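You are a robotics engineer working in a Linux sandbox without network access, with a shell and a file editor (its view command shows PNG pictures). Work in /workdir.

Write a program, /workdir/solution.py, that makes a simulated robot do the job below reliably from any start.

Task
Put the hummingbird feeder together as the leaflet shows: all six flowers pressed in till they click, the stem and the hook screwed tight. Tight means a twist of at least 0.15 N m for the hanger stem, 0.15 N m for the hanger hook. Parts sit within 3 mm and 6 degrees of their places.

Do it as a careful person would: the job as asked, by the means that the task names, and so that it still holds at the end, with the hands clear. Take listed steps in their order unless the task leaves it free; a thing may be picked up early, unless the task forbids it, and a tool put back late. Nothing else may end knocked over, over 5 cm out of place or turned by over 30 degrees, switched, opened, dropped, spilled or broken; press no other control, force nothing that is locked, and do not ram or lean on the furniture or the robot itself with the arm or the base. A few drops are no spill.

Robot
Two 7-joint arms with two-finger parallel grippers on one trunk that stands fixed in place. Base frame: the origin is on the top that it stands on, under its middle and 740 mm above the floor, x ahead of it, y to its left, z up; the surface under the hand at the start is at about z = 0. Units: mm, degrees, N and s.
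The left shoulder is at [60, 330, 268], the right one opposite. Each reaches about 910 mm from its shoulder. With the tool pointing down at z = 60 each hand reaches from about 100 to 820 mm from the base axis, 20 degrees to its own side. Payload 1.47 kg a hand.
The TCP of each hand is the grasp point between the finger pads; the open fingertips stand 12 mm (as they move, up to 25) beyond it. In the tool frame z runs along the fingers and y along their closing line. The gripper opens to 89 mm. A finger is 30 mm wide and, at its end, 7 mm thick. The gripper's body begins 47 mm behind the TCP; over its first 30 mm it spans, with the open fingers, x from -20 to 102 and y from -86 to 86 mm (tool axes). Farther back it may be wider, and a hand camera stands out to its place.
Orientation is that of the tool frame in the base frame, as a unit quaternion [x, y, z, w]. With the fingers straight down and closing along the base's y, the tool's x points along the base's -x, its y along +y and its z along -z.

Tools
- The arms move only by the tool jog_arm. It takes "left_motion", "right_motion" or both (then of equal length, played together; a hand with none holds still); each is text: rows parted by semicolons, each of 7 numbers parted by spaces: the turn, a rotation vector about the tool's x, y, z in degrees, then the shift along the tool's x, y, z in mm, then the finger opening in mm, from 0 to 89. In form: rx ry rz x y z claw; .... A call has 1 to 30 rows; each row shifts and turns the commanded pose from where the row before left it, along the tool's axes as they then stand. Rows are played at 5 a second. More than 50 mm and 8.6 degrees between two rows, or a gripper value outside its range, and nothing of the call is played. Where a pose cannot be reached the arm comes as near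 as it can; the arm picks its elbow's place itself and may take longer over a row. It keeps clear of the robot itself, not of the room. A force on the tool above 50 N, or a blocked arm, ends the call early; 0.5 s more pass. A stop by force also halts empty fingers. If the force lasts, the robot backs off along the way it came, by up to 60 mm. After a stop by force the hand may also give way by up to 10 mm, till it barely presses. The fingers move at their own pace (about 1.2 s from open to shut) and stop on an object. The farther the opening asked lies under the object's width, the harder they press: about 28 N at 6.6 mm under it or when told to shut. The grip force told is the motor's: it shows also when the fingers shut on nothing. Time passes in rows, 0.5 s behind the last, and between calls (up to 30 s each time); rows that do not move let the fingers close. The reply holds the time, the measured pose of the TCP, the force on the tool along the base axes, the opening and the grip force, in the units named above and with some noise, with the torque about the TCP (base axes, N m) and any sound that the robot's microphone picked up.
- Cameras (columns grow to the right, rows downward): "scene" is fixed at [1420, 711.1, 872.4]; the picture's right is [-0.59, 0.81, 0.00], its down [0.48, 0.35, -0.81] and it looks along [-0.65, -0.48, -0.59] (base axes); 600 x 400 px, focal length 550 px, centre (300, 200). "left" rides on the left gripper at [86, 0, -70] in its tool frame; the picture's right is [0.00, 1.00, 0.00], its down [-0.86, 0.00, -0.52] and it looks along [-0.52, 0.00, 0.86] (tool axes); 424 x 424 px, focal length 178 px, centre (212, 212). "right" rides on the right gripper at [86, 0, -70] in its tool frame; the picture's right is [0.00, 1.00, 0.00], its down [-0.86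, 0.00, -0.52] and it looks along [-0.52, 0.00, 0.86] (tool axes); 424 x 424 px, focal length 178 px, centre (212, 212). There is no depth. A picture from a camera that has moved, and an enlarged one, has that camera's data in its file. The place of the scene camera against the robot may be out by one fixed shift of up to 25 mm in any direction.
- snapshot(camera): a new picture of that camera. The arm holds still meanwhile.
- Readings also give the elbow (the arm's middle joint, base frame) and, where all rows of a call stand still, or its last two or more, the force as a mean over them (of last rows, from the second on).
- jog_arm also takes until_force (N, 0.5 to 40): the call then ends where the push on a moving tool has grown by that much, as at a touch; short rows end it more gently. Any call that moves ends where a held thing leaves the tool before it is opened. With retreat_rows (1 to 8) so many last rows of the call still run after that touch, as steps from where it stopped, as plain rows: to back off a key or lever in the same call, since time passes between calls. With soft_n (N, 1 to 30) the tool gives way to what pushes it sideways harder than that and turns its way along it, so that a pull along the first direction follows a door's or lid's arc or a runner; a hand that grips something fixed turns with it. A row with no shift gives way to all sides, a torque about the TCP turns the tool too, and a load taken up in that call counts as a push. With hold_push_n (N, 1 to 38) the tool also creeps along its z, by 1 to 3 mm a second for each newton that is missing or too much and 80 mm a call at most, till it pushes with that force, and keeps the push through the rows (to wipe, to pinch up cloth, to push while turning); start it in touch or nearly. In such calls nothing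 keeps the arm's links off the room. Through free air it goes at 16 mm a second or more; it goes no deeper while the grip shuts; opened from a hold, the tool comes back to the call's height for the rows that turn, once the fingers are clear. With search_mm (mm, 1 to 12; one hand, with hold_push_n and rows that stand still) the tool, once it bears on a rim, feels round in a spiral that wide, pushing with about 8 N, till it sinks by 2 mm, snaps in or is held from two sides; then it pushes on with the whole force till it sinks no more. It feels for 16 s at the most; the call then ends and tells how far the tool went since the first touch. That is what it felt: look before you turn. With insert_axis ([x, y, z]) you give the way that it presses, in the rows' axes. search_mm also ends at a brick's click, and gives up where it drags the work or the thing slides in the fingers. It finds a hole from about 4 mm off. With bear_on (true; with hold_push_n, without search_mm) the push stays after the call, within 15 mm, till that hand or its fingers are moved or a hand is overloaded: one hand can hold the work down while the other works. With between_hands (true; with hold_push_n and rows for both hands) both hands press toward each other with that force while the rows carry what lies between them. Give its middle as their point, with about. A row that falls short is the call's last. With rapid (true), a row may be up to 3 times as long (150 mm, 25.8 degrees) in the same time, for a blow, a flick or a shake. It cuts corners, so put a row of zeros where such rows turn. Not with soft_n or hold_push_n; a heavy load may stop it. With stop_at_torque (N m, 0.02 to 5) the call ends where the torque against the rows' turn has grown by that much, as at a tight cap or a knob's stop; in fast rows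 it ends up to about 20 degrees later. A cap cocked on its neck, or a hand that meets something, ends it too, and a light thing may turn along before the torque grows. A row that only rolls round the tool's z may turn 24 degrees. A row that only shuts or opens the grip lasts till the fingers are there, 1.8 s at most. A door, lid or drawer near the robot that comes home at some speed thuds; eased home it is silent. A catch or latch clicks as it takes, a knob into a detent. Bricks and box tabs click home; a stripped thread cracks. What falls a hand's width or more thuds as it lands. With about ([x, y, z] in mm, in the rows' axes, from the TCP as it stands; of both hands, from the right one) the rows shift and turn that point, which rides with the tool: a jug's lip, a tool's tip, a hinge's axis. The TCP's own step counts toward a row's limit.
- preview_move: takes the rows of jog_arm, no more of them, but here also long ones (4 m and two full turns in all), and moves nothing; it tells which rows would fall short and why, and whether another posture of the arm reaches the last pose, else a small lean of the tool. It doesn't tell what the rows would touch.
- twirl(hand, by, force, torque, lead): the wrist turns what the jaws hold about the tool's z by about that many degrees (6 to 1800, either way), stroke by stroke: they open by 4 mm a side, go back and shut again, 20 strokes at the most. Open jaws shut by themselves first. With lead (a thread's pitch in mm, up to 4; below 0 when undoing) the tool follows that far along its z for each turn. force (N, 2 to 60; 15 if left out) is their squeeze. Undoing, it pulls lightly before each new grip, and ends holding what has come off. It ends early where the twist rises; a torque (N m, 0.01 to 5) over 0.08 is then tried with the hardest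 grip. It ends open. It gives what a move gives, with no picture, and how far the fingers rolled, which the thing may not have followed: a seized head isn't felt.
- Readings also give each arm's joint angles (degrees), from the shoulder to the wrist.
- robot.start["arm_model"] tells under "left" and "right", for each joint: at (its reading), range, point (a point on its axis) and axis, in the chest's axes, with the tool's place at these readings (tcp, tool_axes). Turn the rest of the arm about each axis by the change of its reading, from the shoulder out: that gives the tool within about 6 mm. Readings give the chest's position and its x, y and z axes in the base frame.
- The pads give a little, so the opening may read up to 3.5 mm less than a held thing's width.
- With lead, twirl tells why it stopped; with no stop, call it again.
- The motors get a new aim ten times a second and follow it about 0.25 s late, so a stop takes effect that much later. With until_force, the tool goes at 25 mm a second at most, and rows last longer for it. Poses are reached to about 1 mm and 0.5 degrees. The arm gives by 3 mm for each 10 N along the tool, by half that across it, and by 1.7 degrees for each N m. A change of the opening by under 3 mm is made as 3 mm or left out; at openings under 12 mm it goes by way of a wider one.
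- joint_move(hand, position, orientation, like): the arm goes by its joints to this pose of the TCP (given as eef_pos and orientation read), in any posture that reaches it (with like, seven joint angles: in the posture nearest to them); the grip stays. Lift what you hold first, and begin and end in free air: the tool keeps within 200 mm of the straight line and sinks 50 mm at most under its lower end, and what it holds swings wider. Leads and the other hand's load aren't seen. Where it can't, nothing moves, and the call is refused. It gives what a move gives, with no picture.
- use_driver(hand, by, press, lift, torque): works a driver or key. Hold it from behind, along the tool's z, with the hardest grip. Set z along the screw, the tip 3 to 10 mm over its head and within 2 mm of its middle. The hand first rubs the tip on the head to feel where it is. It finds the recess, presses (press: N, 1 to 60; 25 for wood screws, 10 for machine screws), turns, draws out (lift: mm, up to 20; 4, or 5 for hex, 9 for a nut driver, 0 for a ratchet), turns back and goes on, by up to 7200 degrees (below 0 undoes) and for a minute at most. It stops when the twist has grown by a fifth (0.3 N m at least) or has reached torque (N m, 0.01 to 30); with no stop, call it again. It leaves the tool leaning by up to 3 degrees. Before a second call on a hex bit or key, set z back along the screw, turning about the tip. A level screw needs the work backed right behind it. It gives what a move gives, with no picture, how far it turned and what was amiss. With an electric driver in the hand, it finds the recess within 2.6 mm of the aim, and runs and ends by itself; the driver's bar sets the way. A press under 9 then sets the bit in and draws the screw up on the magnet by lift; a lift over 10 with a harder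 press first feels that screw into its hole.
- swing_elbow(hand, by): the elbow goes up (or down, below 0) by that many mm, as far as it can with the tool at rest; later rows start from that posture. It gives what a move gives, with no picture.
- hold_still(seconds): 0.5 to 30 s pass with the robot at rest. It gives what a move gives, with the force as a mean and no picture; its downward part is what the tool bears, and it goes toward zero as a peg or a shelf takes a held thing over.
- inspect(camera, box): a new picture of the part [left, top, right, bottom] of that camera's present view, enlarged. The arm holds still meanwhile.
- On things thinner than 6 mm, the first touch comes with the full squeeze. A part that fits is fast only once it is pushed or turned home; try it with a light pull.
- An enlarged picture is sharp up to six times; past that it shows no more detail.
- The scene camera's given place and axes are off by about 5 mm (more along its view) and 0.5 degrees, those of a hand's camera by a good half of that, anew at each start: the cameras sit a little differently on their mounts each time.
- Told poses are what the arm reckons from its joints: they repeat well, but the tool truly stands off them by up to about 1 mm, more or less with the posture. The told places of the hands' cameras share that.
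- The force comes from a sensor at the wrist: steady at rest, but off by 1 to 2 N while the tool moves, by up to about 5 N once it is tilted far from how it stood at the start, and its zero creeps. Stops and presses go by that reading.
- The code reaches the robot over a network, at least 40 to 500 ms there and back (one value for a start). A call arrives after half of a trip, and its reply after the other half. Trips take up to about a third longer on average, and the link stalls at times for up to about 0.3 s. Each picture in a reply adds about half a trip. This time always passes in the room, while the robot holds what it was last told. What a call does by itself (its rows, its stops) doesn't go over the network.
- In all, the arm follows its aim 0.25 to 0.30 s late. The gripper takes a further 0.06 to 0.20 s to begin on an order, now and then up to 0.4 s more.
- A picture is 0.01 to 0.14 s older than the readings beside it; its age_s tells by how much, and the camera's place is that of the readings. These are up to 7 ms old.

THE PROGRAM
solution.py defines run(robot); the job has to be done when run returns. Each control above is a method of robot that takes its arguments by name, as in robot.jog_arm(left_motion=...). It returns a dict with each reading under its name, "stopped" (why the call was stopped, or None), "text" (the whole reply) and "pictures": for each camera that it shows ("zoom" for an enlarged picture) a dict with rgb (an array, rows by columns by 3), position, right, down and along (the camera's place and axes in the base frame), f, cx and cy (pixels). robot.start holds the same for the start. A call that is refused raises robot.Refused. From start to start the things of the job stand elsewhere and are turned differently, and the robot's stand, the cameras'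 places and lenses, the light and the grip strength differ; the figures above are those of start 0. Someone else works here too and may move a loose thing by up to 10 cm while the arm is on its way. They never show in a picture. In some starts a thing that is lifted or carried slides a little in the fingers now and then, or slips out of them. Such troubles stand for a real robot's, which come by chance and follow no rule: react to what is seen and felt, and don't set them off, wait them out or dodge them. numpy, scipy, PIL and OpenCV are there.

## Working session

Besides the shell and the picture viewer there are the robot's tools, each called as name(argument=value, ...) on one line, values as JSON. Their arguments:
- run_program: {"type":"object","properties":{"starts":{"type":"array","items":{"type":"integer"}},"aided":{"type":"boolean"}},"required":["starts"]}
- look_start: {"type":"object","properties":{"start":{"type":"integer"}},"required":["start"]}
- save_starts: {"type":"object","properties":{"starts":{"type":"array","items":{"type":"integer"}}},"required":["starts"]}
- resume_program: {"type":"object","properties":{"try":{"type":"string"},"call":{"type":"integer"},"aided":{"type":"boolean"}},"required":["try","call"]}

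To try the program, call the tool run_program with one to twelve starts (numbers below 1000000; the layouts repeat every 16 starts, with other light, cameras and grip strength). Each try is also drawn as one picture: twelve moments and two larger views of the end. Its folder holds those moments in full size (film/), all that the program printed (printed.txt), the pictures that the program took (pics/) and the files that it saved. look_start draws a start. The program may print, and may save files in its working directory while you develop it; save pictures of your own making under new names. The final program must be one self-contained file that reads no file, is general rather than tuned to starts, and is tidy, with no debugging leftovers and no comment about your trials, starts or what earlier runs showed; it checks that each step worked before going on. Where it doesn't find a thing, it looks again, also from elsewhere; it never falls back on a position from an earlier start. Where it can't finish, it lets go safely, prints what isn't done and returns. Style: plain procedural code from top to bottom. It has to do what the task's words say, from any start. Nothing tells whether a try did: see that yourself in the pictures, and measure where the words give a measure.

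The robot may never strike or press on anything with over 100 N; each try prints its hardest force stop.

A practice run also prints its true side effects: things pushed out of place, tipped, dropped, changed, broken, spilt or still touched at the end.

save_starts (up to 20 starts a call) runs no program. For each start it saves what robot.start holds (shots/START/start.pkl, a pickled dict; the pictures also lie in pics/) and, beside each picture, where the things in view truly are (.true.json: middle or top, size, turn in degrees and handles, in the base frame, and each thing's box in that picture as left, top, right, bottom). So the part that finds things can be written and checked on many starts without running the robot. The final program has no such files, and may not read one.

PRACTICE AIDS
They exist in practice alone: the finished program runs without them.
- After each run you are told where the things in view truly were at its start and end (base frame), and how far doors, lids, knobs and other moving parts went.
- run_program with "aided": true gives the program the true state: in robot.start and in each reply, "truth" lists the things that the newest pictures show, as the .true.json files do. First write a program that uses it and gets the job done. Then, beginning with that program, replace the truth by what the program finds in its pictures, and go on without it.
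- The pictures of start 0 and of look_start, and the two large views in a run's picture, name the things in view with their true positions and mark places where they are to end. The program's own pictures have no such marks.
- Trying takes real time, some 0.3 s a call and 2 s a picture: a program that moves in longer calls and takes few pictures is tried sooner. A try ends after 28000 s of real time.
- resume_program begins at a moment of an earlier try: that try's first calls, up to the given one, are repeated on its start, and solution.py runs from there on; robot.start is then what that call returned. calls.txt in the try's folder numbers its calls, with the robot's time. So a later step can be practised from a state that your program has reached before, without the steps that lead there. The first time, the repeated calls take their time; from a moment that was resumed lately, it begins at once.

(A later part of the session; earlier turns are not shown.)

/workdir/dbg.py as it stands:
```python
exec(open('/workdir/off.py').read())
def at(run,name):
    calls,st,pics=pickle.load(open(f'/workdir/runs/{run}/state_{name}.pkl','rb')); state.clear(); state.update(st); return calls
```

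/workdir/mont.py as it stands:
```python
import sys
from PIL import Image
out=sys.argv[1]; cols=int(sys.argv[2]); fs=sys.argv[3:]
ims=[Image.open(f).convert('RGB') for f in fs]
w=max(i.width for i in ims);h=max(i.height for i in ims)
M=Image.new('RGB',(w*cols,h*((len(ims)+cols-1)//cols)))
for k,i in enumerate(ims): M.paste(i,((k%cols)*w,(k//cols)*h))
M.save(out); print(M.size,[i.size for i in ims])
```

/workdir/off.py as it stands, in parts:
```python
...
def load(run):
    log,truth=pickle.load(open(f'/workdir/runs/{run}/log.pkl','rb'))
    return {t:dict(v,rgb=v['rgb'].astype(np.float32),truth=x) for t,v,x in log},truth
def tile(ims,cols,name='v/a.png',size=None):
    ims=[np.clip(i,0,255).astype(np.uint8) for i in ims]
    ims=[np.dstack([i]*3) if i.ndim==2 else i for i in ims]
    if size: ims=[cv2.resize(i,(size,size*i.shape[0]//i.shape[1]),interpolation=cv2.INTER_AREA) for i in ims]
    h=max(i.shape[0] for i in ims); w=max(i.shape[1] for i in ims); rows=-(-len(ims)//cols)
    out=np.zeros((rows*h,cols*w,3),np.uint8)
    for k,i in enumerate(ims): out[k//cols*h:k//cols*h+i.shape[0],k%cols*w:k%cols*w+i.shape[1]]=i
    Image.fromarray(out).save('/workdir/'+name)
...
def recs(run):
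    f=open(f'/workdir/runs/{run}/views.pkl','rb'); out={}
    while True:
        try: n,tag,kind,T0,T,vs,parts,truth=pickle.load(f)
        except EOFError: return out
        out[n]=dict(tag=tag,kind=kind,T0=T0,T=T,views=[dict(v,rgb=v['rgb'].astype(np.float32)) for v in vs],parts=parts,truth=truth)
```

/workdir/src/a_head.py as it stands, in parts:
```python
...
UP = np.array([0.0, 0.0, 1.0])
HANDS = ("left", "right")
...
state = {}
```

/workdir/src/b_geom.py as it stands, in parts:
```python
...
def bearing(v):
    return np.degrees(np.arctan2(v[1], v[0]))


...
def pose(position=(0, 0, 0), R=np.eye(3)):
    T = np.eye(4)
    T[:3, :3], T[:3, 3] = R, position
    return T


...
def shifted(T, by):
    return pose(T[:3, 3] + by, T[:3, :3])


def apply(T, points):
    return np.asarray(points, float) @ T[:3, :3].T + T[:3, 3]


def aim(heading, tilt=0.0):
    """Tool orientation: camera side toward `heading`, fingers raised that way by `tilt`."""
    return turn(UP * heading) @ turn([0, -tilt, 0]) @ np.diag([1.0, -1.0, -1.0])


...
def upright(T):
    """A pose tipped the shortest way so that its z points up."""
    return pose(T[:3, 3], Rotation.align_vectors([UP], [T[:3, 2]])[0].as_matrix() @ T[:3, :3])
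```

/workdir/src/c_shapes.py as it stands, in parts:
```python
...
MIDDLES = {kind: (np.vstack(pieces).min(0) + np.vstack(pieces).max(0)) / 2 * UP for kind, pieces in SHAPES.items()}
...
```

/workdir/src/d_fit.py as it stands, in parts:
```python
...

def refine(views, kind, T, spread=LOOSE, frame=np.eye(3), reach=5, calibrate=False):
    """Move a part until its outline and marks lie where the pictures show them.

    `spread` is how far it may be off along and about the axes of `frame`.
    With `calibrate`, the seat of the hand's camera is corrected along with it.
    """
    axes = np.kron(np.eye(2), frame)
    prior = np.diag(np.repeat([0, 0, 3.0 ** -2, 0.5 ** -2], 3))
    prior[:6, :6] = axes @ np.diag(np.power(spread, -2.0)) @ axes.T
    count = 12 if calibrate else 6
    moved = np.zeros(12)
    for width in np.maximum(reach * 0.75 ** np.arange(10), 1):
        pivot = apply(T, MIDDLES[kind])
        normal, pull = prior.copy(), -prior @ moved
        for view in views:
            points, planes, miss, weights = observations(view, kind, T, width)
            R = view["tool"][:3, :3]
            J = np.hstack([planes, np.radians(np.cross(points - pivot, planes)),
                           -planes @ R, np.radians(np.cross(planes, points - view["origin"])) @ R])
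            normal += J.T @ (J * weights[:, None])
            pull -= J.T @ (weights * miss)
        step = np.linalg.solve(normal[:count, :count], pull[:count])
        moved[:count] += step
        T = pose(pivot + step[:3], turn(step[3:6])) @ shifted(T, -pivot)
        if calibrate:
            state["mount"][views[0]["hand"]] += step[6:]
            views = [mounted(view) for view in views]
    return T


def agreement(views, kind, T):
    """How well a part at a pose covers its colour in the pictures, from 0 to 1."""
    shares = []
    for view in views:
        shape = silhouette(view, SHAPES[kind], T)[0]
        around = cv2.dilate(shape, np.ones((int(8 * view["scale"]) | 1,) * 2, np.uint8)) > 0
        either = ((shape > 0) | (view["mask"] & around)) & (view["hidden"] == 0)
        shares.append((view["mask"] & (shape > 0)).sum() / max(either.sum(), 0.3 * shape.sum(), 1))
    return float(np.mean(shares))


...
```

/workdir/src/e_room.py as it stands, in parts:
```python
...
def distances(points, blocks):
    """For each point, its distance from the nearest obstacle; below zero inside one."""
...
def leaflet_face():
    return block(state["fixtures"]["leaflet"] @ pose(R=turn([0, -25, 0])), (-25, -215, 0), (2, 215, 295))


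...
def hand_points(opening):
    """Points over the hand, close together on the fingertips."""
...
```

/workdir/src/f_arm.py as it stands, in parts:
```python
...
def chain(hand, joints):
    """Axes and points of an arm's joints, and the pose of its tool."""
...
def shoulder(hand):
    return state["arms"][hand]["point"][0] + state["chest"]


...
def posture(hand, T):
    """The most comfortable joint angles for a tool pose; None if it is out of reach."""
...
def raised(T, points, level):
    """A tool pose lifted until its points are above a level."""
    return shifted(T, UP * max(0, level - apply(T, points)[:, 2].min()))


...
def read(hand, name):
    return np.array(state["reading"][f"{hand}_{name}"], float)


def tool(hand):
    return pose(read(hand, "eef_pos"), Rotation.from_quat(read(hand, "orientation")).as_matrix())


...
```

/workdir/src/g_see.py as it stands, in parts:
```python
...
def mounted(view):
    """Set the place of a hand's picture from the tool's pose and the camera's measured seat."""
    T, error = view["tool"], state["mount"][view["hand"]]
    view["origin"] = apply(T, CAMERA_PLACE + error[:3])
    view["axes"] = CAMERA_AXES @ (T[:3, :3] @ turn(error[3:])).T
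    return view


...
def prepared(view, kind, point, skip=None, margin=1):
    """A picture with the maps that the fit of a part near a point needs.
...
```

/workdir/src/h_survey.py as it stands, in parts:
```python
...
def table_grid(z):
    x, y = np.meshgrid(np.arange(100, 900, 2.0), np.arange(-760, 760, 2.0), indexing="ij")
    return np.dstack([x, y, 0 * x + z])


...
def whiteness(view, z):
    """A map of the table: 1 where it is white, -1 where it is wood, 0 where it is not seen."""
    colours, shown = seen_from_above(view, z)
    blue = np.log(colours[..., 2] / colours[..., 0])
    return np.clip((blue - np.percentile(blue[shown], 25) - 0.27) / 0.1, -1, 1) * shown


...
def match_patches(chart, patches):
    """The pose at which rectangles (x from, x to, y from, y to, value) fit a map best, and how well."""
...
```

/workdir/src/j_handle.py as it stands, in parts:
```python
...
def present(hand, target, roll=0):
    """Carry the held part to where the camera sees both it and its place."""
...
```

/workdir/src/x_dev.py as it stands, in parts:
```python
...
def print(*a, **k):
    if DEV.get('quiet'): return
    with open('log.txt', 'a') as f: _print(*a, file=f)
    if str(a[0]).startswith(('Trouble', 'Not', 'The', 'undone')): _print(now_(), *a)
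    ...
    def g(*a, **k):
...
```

View /workdir/v/a.png

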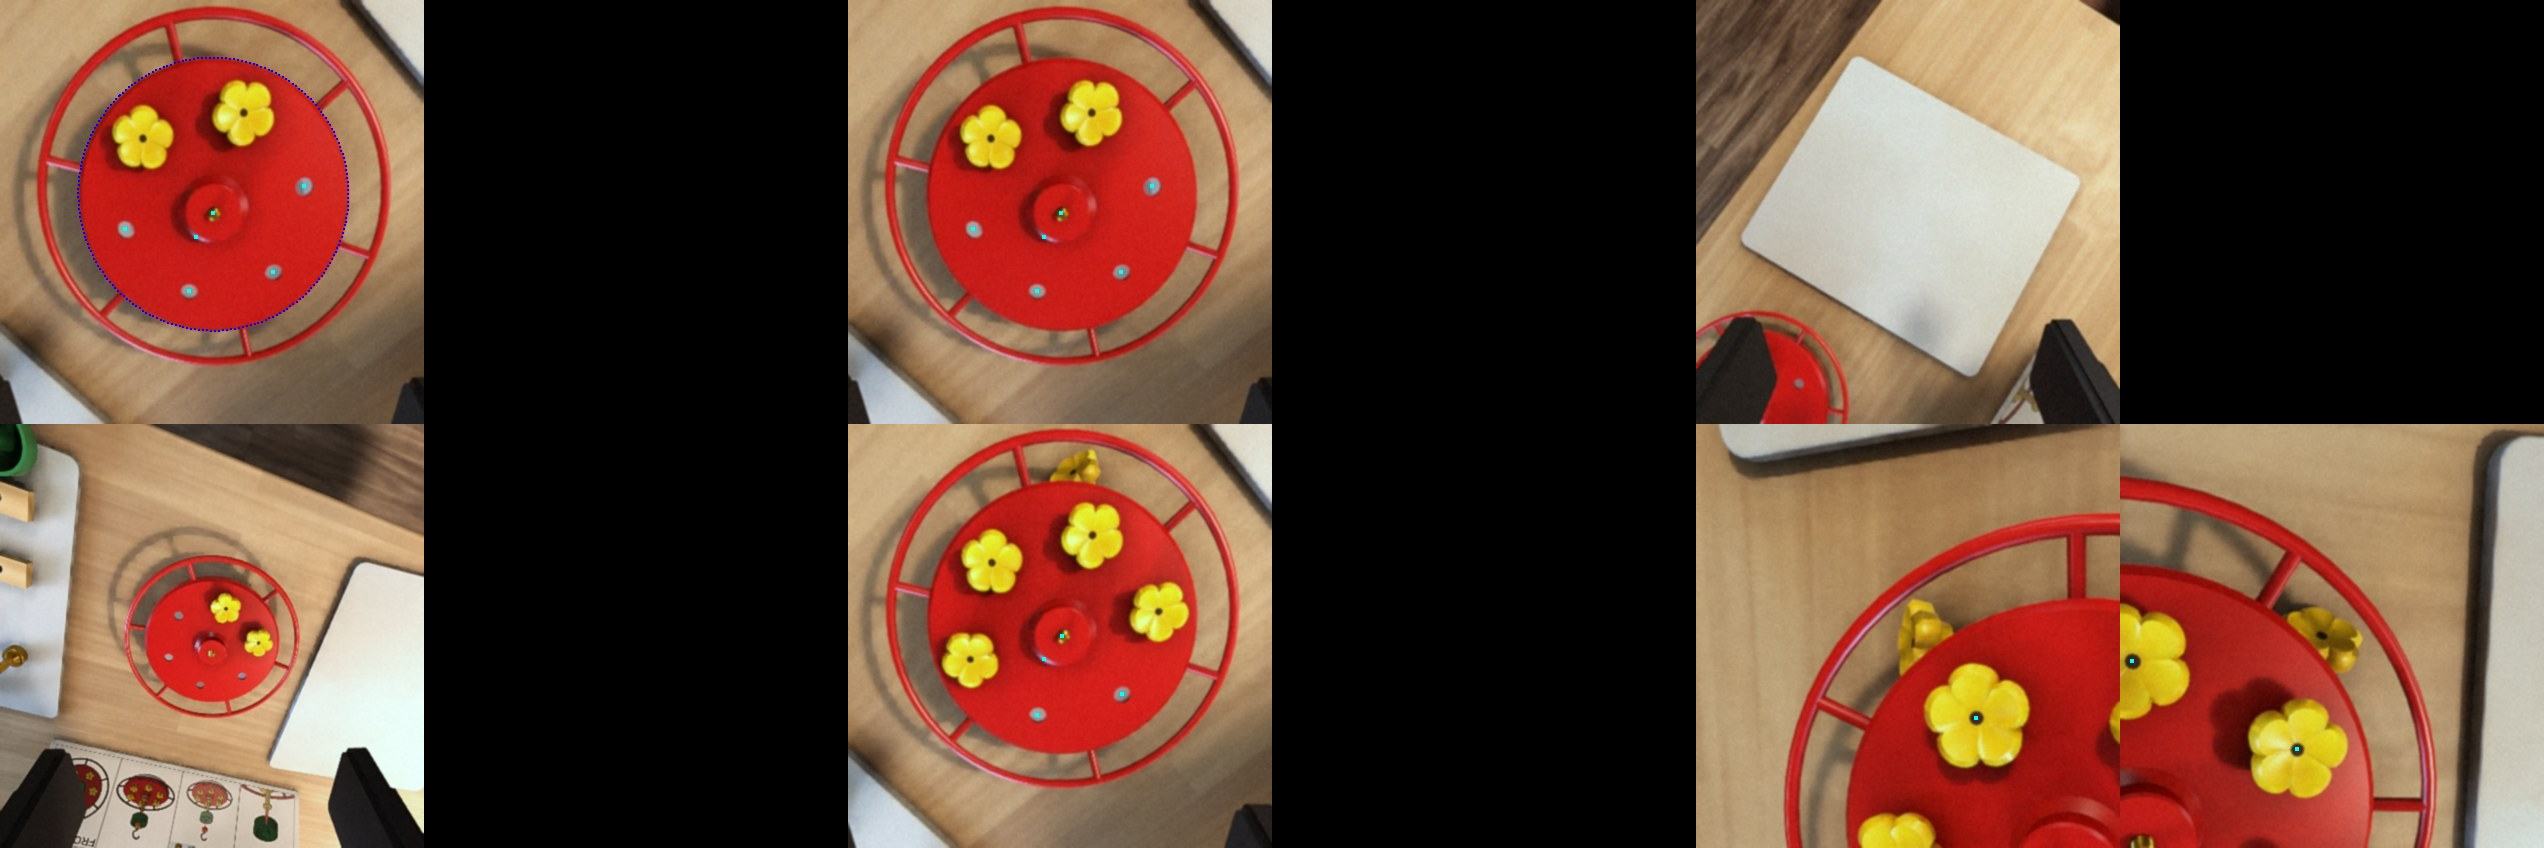

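```bash
cd /workdir && grep -h "survey {" runs/032_*/log.txt | cut -c1-110; ls runs/032_start109/pics | head -12; cat runs/032_start109/pics/$(ls runs/032_start109/pics | grep json | head -1); head -14 runs/032_start109/calls.txt | cut -c1-120
```

```text
   [c12 t20] survey {'board': ([586.0, 202.0], 0), 'leaflet': ([350.0, -186.0], -11)}[('cover', [547.0, -421.0
   [c12 t20] survey {'board': ([468.0, 202.0], -2), 'leaflet': ([266.0, -26.0], -2)}[('cover', [431.0, -423.0]
   [c12 t21] survey {'board': ([570.0, 152.0], 0), 'leaflet': ([334.0, -80.0], 1)}[('cover', [682.0, -359.0]),
   [c12 t21] survey {'board': ([566.0, 148.0], 2), 'leaflet': ([348.0, -226.0], -1)}[('cover', [506.0, -400.0]
   [c50 t86] survey {'board': ([566.0, 150.0], 2), 'leaflet': ([350.0, -222.0], -1)}[('dish', [603.0, -154.0])
   [c315 t535] survey {'board': ([568.0, 148.0], 2), 'leaflet': ([348.0, -224.0], -1)}[('dish', [602.0, -141.0
   [c12 t19] survey {'board': ([532.0, 248.0], 6), 'leaflet': ([302.0, 48.0], -5)}[('cover', [577.0, -446.0]),
   [c12 t19] survey {'board': ([570.0, 204.0], 0), 'leaflet': ([368.0, -128.0], -2)}[('cover', [691.0, -314.0]
   [c289 t420] survey {'board': ([570.0, 206.0], 0), 'leaflet': ([366.0, -122.0], -1)}[('dish', [495.0, -41.0]
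   [c12 t23] survey {'board': ([526.0, 308.0], 0), 'leaflet': ([324.0, -18.0], 2)}[('cover', [493.0, -405.0]),
   [c50 t90] survey {'board': ([526.0, 310.0], 0), 'leaflet': ([326.0, -24.0], 2)}[('dish', [522.0, -44.0]), (
   [c12 t19] survey {'board': ([564.0, 158.0], -1), 'leaflet': ([362.0, -180.0], -2)}[('cover', [562.0, -501.0
   [c12 t24] survey {'board': ([584.0, -430.0], 5), 'leaflet': ([352.0, -172.0], 1)}[('cover', [612.0, -404.0]
   [c270 t509] survey {'board': ([568.0, 162.0], 0), 'leaflet': ([356.0, -174.0], 1)}[('dish', [600.0, -147.0]
   [c394 t747] survey {'board': ([568.0, 162.0], 0), 'leaflet': ([354.0, -174.0], 1)}[('dish', [600.0, -148.0]
   [c12 t22] survey {'board': ([570.0, 154.0], 0), 'leaflet': ([344.0, -194.0], 9)}[('cover', [595.0, -428.0])
   [c536 t970] survey {'board': ([570.0, 154.0], 0), 'leaflet': ([342.0, -186.0], 9)}[('dish', [623.0, -113.0]
   [c12 t23] survey {'board': ([568.0, 204.0], -4), 'leaflet': ([346.0, -54.0], -4)}[('cover', [579.0, -508.0]
   [c12 t19] survey {'board': ([522.0, 298.0], 0), 'leaflet': ([294.0, -2.0], -10)}[('cover', [594.0, -279.0])
000_left.json
000_left.png
000_right.json
000_right.png
000_scene.json
000_scene.png
005_left.json
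005_left.png
008_left.json
008_left.png
013_right.json
013_right.png
{"position": [316.1, 231.0, 355.2], "right": [-0.0003, 1.0, -0.001], "down": [0.8548, 0.0008, 0.519], "along": [0.519, -0.0007, -0.8548], "f": 178.1, "cx": 212.0, "cy": 212.0, "age_s": 0.034}1 4.2 s joint_move
2 5.6 s jog_arm
3 9.5 s joint_move
4 9.9 s snapshot
5 12.6 s joint_move
6 13.0 s snapshot
7 16.1 s joint_move
8 17.5 s jog_arm
9 20.4 s joint_move
10 20.8 s snapshot
11 23.5 s joint_move
12 23.9 s snapshot
13 28.0 s jog_arm
14 30.4 s joint_move
```

```bash
cd /workdir && cat >> dbg.py <<'EOF'
def picview(path,hand):
    j=json.load(open(path[:-4]+'.json')); rgb=cv2.GaussianBlur(np.array(Image.open(path).convert('RGB'),np.float32),(0,0),.7)
    return dict(hand=hand,rgb=rgb,f=j['f'],centre=np.array([j['cx'],j['cy']])-.5,origin=np.array(j['position']),axes=np.array([j['right'],j['down'],j['along']]))
def survey_views(run):
    fs=[f for f in sorted(glob.glob(f'/workdir/runs/{run}/pics/*.png')) if '/000_' not in f and ('left' in f or 'right' in f)][:4]
    return [picview(f,'left' if 'left' in f else 'right') for f in fs]
EOF
cat > t16.py <<'EOF'
exec(open('/workdir/dbg.py').read())
board = [(-177, 177, -152, 152, -1), (-165, 165, -140, 140, 1), (-153, 153, -128, 128, 0),(15, 135, -110, 110, 0.3), (29, 51, -96, 96, -1), (99, 121, -96, 96, -1)]
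for run in sorted(p.split('/')[-1] for p in glob.glob('runs/032_*')+glob.glob('runs/021_*')):
    vs=survey_views(run)
    chart=np.clip(sum(whiteness(v,10) for v in vs),-1,1).astype(np.float32)
    s,T=match_patches(chart,board)
    c2=chart.copy(); g=table_grid(0); c2[np.hypot(g[...,0]-T[0,3],g[...,1]-T[1,3])<230]=0
    s2,T2=match_patches(c2,board)
    print(run,'%.2f'%s,T[:2,3],'%.2f'%s2,T2[:2,3])
    if run=='032_start109': tile([cv2.resize(v['rgb'],(380,380)) for v in vs[:2]]+[cv2.resize(chart[:,::-1]*127+127,(760,400))[:380,:380],cv2.resize(chart[:,::-1]*127+127,(760,400))[:380,380:]],4)
EOF
python3 t16.py
```

```text
021_start0 0.62 [514. 304.] 0.51 [ 540. -344.]
021_start12 0.62 [562. 160.] 0.48 [ 572. -440.]
021_start2 0.70 [522. 304.] 0.50 [ 526. -330.]
021_start3 0.76 [572. 202.] 0.60 [ 564. -432.]
021_start5 0.72 [470. 202.] 0.51 [ 478. -396.]
021_start6 0.74 [572. 156.] 0.56 [ 574. -372.]
021_start8 0.71 [532. 250.] 0.49 [ 546. -350.]
021_start9 0.76 [566. 106.] 0.42 [ 566. -482.]
032_start100 0.68 [586. 202.] 0.52 [ 574. -454.]
032_start101 0.68 [466. 202.] 0.51 [ 476. -394.]
032_start102 0.68 [570. 152.] 0.58 [ 574. -376.]
032_start103 0.69 [566. 150.] 0.40 [ 568. -470.]
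032_start104 0.66 [534. 248.] 0.47 [ 544. -348.]
032_start106 0.73 [570. 204.] 0.59 [ 588. -324.]
032_start107 0.76 [524. 308.] 0.50 [ 530. -330.]
032_start108 0.65 [562. 158.] 0.50 [ 578. -446.]
032_start109 0.60 [ 584. -430.] 0.60 [570. 168.]
032_start110 0.71 [572. 154.] 0.49 [ 586. -392.]
032_start97 0.68 [568. 204.] 0.47 [ 576. -462.]
032_start98 0.74 [524. 298.] 0.54 [ 526. -330.]
```

View /workdir/v/a.png

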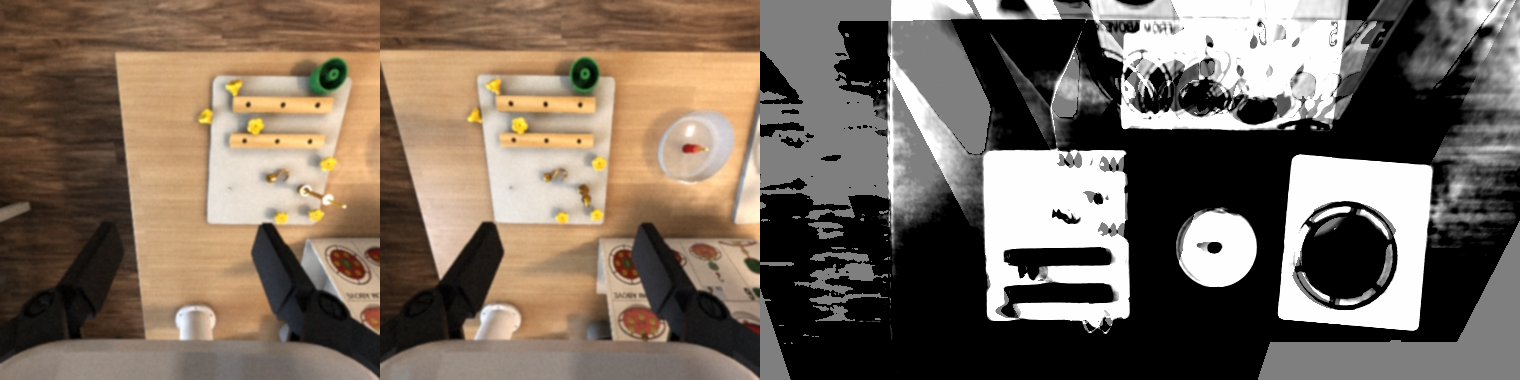

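```bash
cd /workdir
for s in 110 102; do echo "#### $s"; grep -B5 -A2 "Trouble" runs/032_start$s/log.txt | grep -v "free_hands\|twist\|locate" | sed 's/; the commanded.*one//' | cut -c1-200; done
```

```text
#### 110
   [c27 t47] calibrate right [2.77, 1.89, -4.16, 0.12, 0.14, 1.78] d002 cover [590.4, -426.9, 10.1] tilt 0.0 agree 0.85 moved [ 0.1 -0.   0.1] 
     stop [c37 t63] stopped in row 9 (righ force [ 590.7 -426.6   61.4] F [0.0, 0.1, 0.2] Tz 0.01
   [c39 t66] pick FAILED d004 agree 0.70
Trouble: the right hand did not get hold of the cover.
--
   [c260 t438] open_holes open 1 filled 5 
   [c271 t458] pick left None w 29.1 hd -0 tl 0 d050 flower [656.0, 188.3, 11.1] tilt 56.6 agree 0.91 moved [0. 0. 0.] 
     stop [c275 t467] stopped in row 8 (left force [431.8 112.8  38.6] F [0.2, 0.3, 0.6] Tz -0.02
   [c277 t470] set_down  
Trouble: the flower had to be taken out into the open first.
--
   [c476 t855] pick left (5.6, -84, -8, 3) w 21.6 hd -118 tl 26 d077 hook [497.0, 265.1, 20.9] tilt 109.0 agree 0.84 moved [ 0.2 -0.6 -0. ] 
   [c477 t855] measure_held d078 hook agree 0.88 shift(tool) [-0.  -0.1 -0.4] axis change 0.4 w 21.6 TRUE d=[-0.5 -1.1 -2.2] tilt 109 
   [c483 t871] measure_held d079 hook agree 0.90 shift(tool) [0.1 0.1 0.1] axis change 0.2 w 21.6 TRUE d=[ 1.4 -3.7  2.2] tilt 30 
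   [c491 t883] measure_held d080 hook agree 0.66 shift(tool) [ 0.3 -0.6  0.2] axis change 0.5 w 4.8 TRUE d=[-0.1  1.1  2. ] tilt 30 
     stop [c492 t886] stopped in row 8 (left  hand): the force on the tool passed its limit at 56 N (the readings are from after the stop) (hand on the other arm) [570.7 300.1 317.4] F [-3.6, 3.5, -1.
Trouble: the left hand was stopped: stopped in row 8 (left hand): the force on the tool passed its limit at 56 N (the readings are from after the stop) (hand on the other arm).
     stop [c497 t898] stopped in row 7 (righ force [435.4  43.6  59. ] F [-0.7, -0.7, 1.1] Tz 0.01
   [c499 t902] set_down  
   [c513 t927] examine d083 hook [431.4, 39.8, 7.9] tilt 0.4 agree 0.81 TRUE d=[-1.4 -0.3 -2.7] tilt 0 
   [c522 t946] pick right (38, 0, 0, 16) w 3.1 hd 44 tl 0 d084 hook [432.0, 40.8, 7.9] tilt 0.3 agree 0.89 moved [0.6 1.  0. ] 
     stop [c523 t947] stopped in row 1 (righ t hand): the held thing left the tool [432.1  39.8 102.7] F [-0.5, -0.9, 0.7] Tz 0.01
Trouble: the hook has slipped out of the right hand.
   [c536 t970] survey {'board': ([570.0, 154.0], 0), 'leaflet': ([342.0, -186.0], 9)}[('dish', [623.0, -113.0]), ('cover', [624.0, -113.0]), ('flower', [676.0, -126.0]), ('flower', [662.0, -74.0]), ('
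#### 102
   [c244 t402] open_holes open 1 filled 5 
   [c255 t422] pick left None w 27.2 hd -50 tl 0 d046 flower [630.7, 243.6, 12.1] tilt 57.4 agree 0.90 moved [-0.2  0.2 -0. ] 
     stop [c259 t430] stopped in row 8 (left force [447.7  39.   51.2] F [-0.1, -0.4, 0.6] Tz 0.02
   [c261 t434] set_down  
Trouble: the flower had to be taken out into the open first.
--
== [c456 t789] screw_hook_on
   [c467 t808] examine NOTHING at [481.7 -49.   22. ] d073 
     stop [c475 t828] stopped in row 5 (left  hand): the held thing left the tool [423.5 207.6  72.1] F [-0.3, -0.6, 0.0] Tz 0.05
   [c475 t828] pick FAILED d074 agree 0.81
Trouble: the hook has slipped out of the left hand.
```

```bash
cd /workdir && for s in 103 106 107 101; do echo "#### $s"; grep -B4 "Trouble" runs/032_start$s/log.txt | grep -v "free_hands\|twist\|locate\|open_holes\|set_down\|^--" | sed 's/; the commanded.*one//' | cut -c1-170; done; echo "### 98"; grep -B4 -A3 "leaflet moved" runs/032_start98/log.txt | cut -c1-170; sed -n '240,250p' runs/032_start98/calls.txt
```

```text
#### 103
   [c25 t44] calibrate right [1.95, 1.88, 0.26, 0.22, -0.1, 1.17] d002 cover [507.5, -400.7, 10.0] tilt 0.0 agree 0.87 moved [0. 0. 0.] 
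     stop [c37 t64] stopped in row 5 (righ t hand): the held thing left the tool [ 507.3 -401.1   79.7] F [0.2, 0.3, -0.1] Tz 0.0
   [c37 t64] pick FAILED d004 agree 0.88
Trouble: the cover has slipped out of the right hand.
     stop [c200 t339] stopped in row 5 (left  hand): the held thing left the tool [638.9 121.6  79. ] F [-0.2, 0.2, -0.3] Tz -0.04
   [c200 t339] pick FAILED d035 agree 0.97
Trouble: the flower has slipped out of the left hand.
   [c296 t502] pick left None w 28.9 hd -0 tl 0 d055 flower [630.6, 126.3, 12.8] tilt 58.1 agree 0.92 moved [-0.3  0.2  0. ] 
     stop [c300 t510] stopped in row 8 (left force [438.2  87.5  43.8] F [0.0, -0.1, -0.1] Tz -0.02
Trouble: the flower had to be taken out into the open first.
#### 106
   [c230 t331] lower [446.7 -61.2  39.4] depth 5.9 hd -75 tl 60 
   [c249 t360] pick FAILED d046 agree 0.93
Trouble: the left hand did not get hold of the flower.
   [c262 t376] examine d050 flower [587.5, 349.0, 1.5] tilt 56.6 agree 0.94 TRUE d=[-0.7  0.1 -1.1] tilt 58 
   [c270 t390] pick left None w 28.8 hd 90 tl 0 d051 flower [587.4, 348.7, 1.6] tilt 56.7 agree 0.95 moved [-0.2 -0.3  0. ] 
     stop [c274 t398] stopped in row 8 (left force [468.9 202.2  35.6] F [-0.1, 0.0, 0.6] Tz 0.01
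Trouble: the flower had to be taken out into the open first.
#### 107
   [c37 t68] pick right (21, 0, 0, 6) w 30.8 hd -15 tl 0 d004 cover [492.5, -409.7, 10.2] tilt 0.3 agree 0.94 moved [-0.1  0.   0.1] 
     stop [c38 t70] stopped in row 5 (righ t hand): the held thing left the tool [ 492.9 -409.4  174.2] F [0.2, 0.2, -0.1] Tz 0.0
      [c38 t70] ['heard: thud']
Trouble: the cover has slipped out of the right hand.
   [c275 t485] pick left (19, 60, -8, 3) w 27.5 hd 160 tl 16 d050 flower [623.9, 454.6, 2.8] tilt 58.2 agree 0.96 moved [-0.7 -0.  -0. ] 
     stop [c276 t487] stopped in row 5 (left  hand): the held thing left the tool [605.9 471.  173.7] F [-0.4, 0.5, 1.1] Tz 0.02
      [c276 t487] ['heard: thud']
Trouble: the flower has slipped out of the left hand.
   [c489 t894] pick left None w 54.4 hd 0 tl 0 d079 hook [421.8, 462.7, 9.7] tilt 83.9 agree 0.90 moved [ 0.3 -0.3 -0. ] 
     stop [c493 t902] stopped in row 8 (left force [395.5 260.   43.8] F [0.0, -0.4, 0.2] Tz -0.02
Trouble: the hook had to be taken out into the open first.
#### 101
   [c415 t690] pick left None w 24.4 hd -0 tl 0 d068 hook [320.2, 244.4, 21.9] tilt 100.5 agree 0.89 moved [-0.6 -0.4  0. ] 
     stop [c419 t699] stopped in row 8 (left force [436.1 168.1  40. ] F [-0.8, -0.3, 0.8] Tz -0.01
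Trouble: the hook had to be taken out into the open first.
### 98
   [c227 t345] lower [522.3 -41.   39.7] depth 1.3 hd -45 tl 1 
   [c230 t349] lower [523.5 -41.   39.7] depth 5.5 hd -45 tl 1 
   [c237 t357] locate left d043 cover [577.6, -39.5, 27.2] tilt 0.0 agree 0.98 moved [ 0.  0. -0.] TRUE d=[-0.4 -0.5 -4.1] tilt 0 
   [c237 t357] open_holes open 1 filled 5 
The leaflet moved [202.0, 13.0, 133.0] 80.0
   [c249 t380] pick right (19, 60, -8, 3) w 27.8 hd 164 tl 12 d046 flower [606.1, 198.9, 13.3] tilt 58.6 agree 0.94 moved [-0.5  0.7 -0. ] 
   [c253 t390] measure_held d047 flower agree 0.85 shift(tool) [ 0.4 -0.4  0.7] axis change 1.7 w 27.8 TRUE d=[0.2 0.5 3.9] tilt 1 
     stop [c256 t393] stopped in row 3 (righ force [533.4  12.3  79.7] F [0.1, -1.2, 0.4] Tz 0.17
240 361.7 s inspect
241 364.6 s joint_move
242 366.4 s jog_arm
243 370.6 s joint_move
244 373.0 s jog_arm
245 373.3 s inspect
246 374.5 s jog_arm
247 377.2 s jog_arm
248 378.8 s jog_arm
249 380.5 s jog_arm
250 382.2 s jog_arm
```

```bash
cd /workdir && sed -n '476,494p' runs/032_start110/calls.txt | tr '\n' ';'; ls runs/032_start110 | grep -v "^d0"; ls runs/032_start110/film; cat > t17.py <<'EOF'
exec(open('/workdir/dbg.py').read())
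R=recs('032_start110')
for n in (79,80):
    for v in R[n]['views']: T=v['tool']; print(n,v['hand'],T[:3,3],'z',T[:3,2].round(2)*10,'x',T[:3,0].round(2)*10)
at('032_start110','free3')
for h in HANDS: T=tool(h); print(h,T[:3,3],'z',T[:3,2]*10,'x',T[:3,0]*10,read(h,'joint angles'))
EOF
python3 t17.py; python3 mont.py v/a.png 2 runs/032_start110/d079* runs/032_start110/d080*
```

```text
476 855.0 s inspect;477 858.8 s jog_arm;478 860.7 s jog_arm;479 865.9 s joint_move;480 867.5 s jog_arm;481 871.0 s joint_move;482 871.4 s inspect;483 871.9 s inspect;484 874.1 s jog_arm;485 877.3 s jog_arm;486 879.1 s jog_arm;487 880.8 s jog_arm;488 882.8 s jog_arm;489 883.1 s inspect;490 883.6 s inspect;491 886.5 s jog_arm;492 888.8 s jog_arm;493 892.0 s joint_move;494 894.0 s joint_move;calls.txt
film
film.png
log.txt
pics
printed.txt
solution.py
state_free1.pkl
state_free2.pkl
state_free3.pkl
state_free4.pkl
state_free5.pkl
state_free_hands.pkl
state_press_flowers.pkl
state_put_cover_on.pkl
state_put_moat_on.pkl
state_screw_hook_on.pkl
state_screw_stem_on.pkl
state_set_flowers.pkl
state_survey.pkl
views.pkl
00_0s.png
01_47s.png
02_82s.png
03_140s.png
04_224s.png
05_349s.png
06_481s.png
07_665s.png
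08_763s.png
09_901s.png
10_1057s.png
11_1163s.png
79 left [624.9 248.2 186.8] z [ 7.1 -7.   0.3] x [ 3.6  3.3 -8.7]
80 right [618.1 224.5 229.1] z [ 4.3  2.6 -8.6] x [7.6 4.  5. ]
80 left [582.2 290.1 184.8] z [ 7.1 -7.   0.3] x [ 3.5  3.3 -8.8]
left [570.7 300.1 317.4] z [ 7.4 -6.6 -0.8] x [ 2.4  3.8 -8.9] [-14.5  -9.4  -2.5 141.9 108.5  64.   17.9]
right [610.8 232.2 275.7] z [ 4.3  3.6 -8.3] x [7.5 3.7 5.5] [44.4 42.2  3.2 62.4 -8.3 41.8 22.3]
(1696, 424) [(424, 424), (848, 424)]
```

View /workdir/v/a.png

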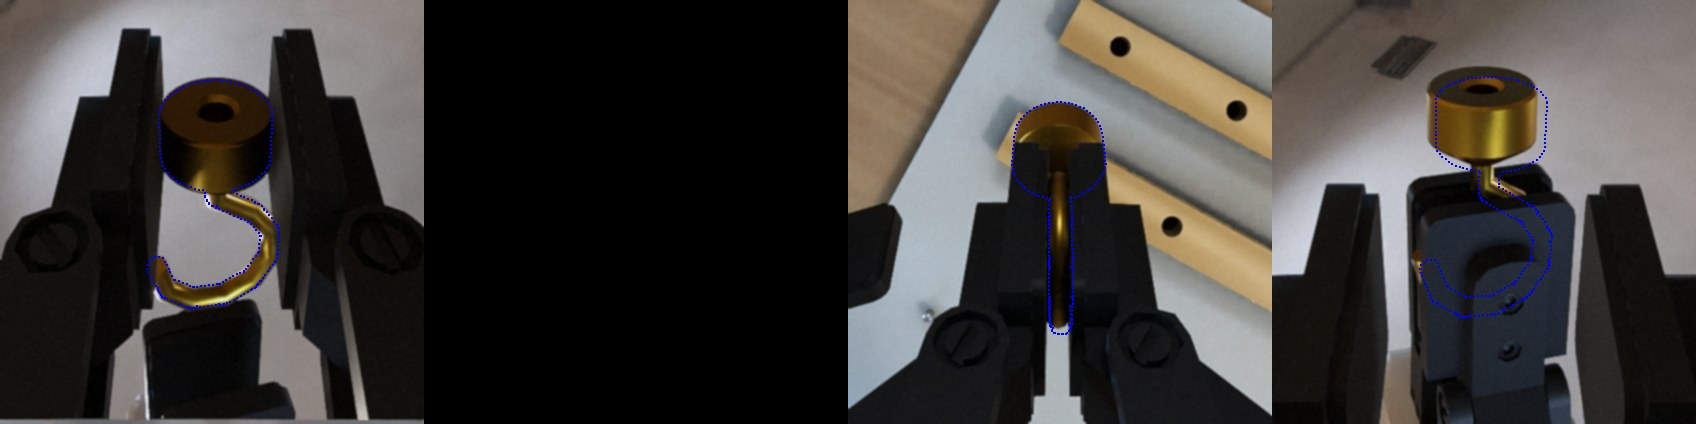

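```bash
cd /workdir && cat > t18.py <<'EOF'
exec(open('/workdir/dbg.py').read())
R=recs('032_start98'); at('032_start98','set_flowers')
T=R[46]['views'][0]['tool']; print('crowded',distances([shoulder('right'),shoulder('left')],[leaflet_face()]))
place=np.array([330.,-520,300]); P=pose(place,aim(bearing(place-shoulder('right'))))
j0=posture('right',P); j1=posture('right',raised(T,hand_points(36),135)); print(j0,j1,posture('right',T))
for j in np.linspace(j0,j1,8):
    _,h,X=chain('right',j); links=np.vstack([np.linspace(h[a],h[b],8) for a,b in((0,2),(2,3),(3,4),(4,6))]); d=distances(links,[leaflet_face()])
    print(j.round(),d.reshape(4,8).min(1), distances(apply(X,hand_points(36)),[leaflet_face()]).min().round())
print(chain('right',j0)[1])
EOF
python3 t18.py
cat > t14.py <<'EOF'
exec(open('/workdir/dbg.py').read())
src=open('/workdir/src/d_fit.py').read()
i=src.index('def refine'); k=src.index('def agreement')
exec(src[i:k].replace("3.0 ** -2, 0.5 ** -2","PRI[0] ** -2, PRI[1] ** -2"))
from multiprocessing import Pool
SET=[(3,.5),(1,.12),(.5,.06),(.3,.03),(1,.03)]
def one(run):
    global PRI
    R=recs(run); out=[]
    cal=[r for r in R.values() if r['tag'].startswith('cal') and r['views'][0]['hand']=='left']
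    if not cal: return None
    r=cal[0]
    for PRI in SET:
        state.update(parts=[],mount={h:np.zeros(6) for h in HANDS})
        T=shifted(upright(r['T']),UP*(27-r['T'][2,3]))
        vs=[prepared(mounted(dict(v)),'cover',T[:3,3]) for v in r['views']]
        zfree=refine(vs,'cover',T,(9,9,20,10,10,30),reach=14,calibrate=True)[2,3]-27
        state['mount']['left']=np.zeros(6); vs=[mounted(v) for v in vs]
        T=refine(vs,'cover',T,(9,9,.05,.03,.03,30),reach=8,calibrate=True)
        errs=[]
        for e in R.values():
            if e['tag'] in('exam_flower','exam_moat') and e['views'][0]['hand']=='left' and len(errs)<7:
                state['parts']=e['parts'][:-1]; k=e['kind']; mid=apply(e['T'],MIDDLES[k])
                if e['T'][2,2]<.99: continue
                v2=[prepared(mounted(dict(v)),k,mid) for v in e['views']]
                F=refine(v2,k,e['T'],reach=4); mid=apply(F,MIDDLES[k])
                c=[t for t in e['truth'] if k in t['name']]
                t=min(c,key=lambda t:np.linalg.norm(mid-t['centre'])); errs.append(mid-t['centre'])
        errs=np.array(errs).reshape(-1,3)
        out.append([zfree,errs[:,2].mean(),np.sqrt((errs[:,:2]**2).sum(1).mean()),state['mount']['left'][5]])
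    return out
runs=[p.split('/')[-1] for p in sorted(glob.glob('runs/032_*'))]
with Pool(2) as p: res=np.array([o for o in p.map(one,runs) if o])
np.set_printoptions(precision=2)
for k,s in enumerate(SET): print(s,'zfree',res[:,k,0].round(1),'\n   zerr mean %.2f sd %.2f xy rms %.2f max %.2f roll sd %.2f'%(res[:,k,1].mean(),res[:,k,1].std(),res[:,k,2].mean(),res[:,k,2].max(),np.sqrt((res[:,k,3]**2).mean())))
EOF
time python3 t14.py
```

```text
crowded [151.1 158.2]
[-35.2 -29.1  -0.  132.3   0.   76.8   0. ] [  42.3   55.6    0.1   46.5    8.8   69.4 -125.5] [  42.4   58.1    0.2   54.3    9.6   59.2 -127.1]
[-35. -29.  -0. 132.   0.  77.   0.] [151.1 321.2 321.6 415.9] 332.0
[-24. -17.   0. 120.   1.  76. -18.] [151.1 335.3 334.  448.1] 357.0
[-13.  -5.   0. 108.   3.  75. -36.] [151.1 332.7 332.9 471.9] 377.0
[ -2.   7.   0.  96.   4.  74. -54.] [151.1 317.1 317.1 486.3] 396.0
[  9.  19.   0.  83.   5.  73. -72.] [151.1 291.5 291.5 493.7] 412.0
[ 20.  31.   0.  71.   6.  72. -90.] [144.9 257.8 257.8 479.6] 393.0
[  31.   43.    0.   59.    8.   70. -108.] [126.2 219.  219.  432.7] 320.0
[  42.   56.    0.   46.    9.   69. -125.] [ 98.  168.2 168.2 352.6] 218.0
[[  60.1 -329.8  268. ]
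 [  60.1 -329.8  268. ]
 [ -56.6 -247.5  524. ]
 [ -19.1 -274.   549.5]
 [ 267.9 -476.2  546.9]
 [ 267.9 -476.2  546.9]
 [ 330.1 -520.   449.8]]
(3, 0.5) zfree [ 2.2  1.7  1.8  2.5  0.9 -0.2  0.9  1.4  5.4 -2.3  1.4  1.2] 
   zerr mean -0.79 sd 0.44 xy rms 0.79 max 1.23 roll sd 0.88
(1, 0.12) zfree [ 1.4  1.1  2.4  1.5  0.5  0.3  1.   1.6  5.5 -0.8  1.5  1.2] 
   zerr mean -0.75 sd 0.46 xy rms 0.78 max 1.23 roll sd 0.53
(0.5, 0.06) zfree [ 1.3  0.7  2.6  0.9  0.7  0.3  1.3  1.7  5.7 -0.9  1.6  1.2] 
   zerr mean -0.78 sd 0.52 xy rms 0.78 max 1.25 roll sd 0.21
(0.3, 0.03) zfree [ 1.3  0.3  2.9 -0.3  1.   0.1  1.6  1.9  6.1 -1.3  1.6  1.2] 
   zerr mean -0.76 sd 0.52 xy rms 0.79 max 1.25 roll sd 0.06
(1, 0.03) zfree [1.2 0.7 2.5 1.8 0.7 0.7 1.4 1.6 4.9 0.2 1.7 1.3] 
   zerr mean -0.82 sd 0.55 xy rms 0.78 max 1.24 roll sd 0.05
real	0m27.035s
user	0m46.430s
sys	0m1.119s
```

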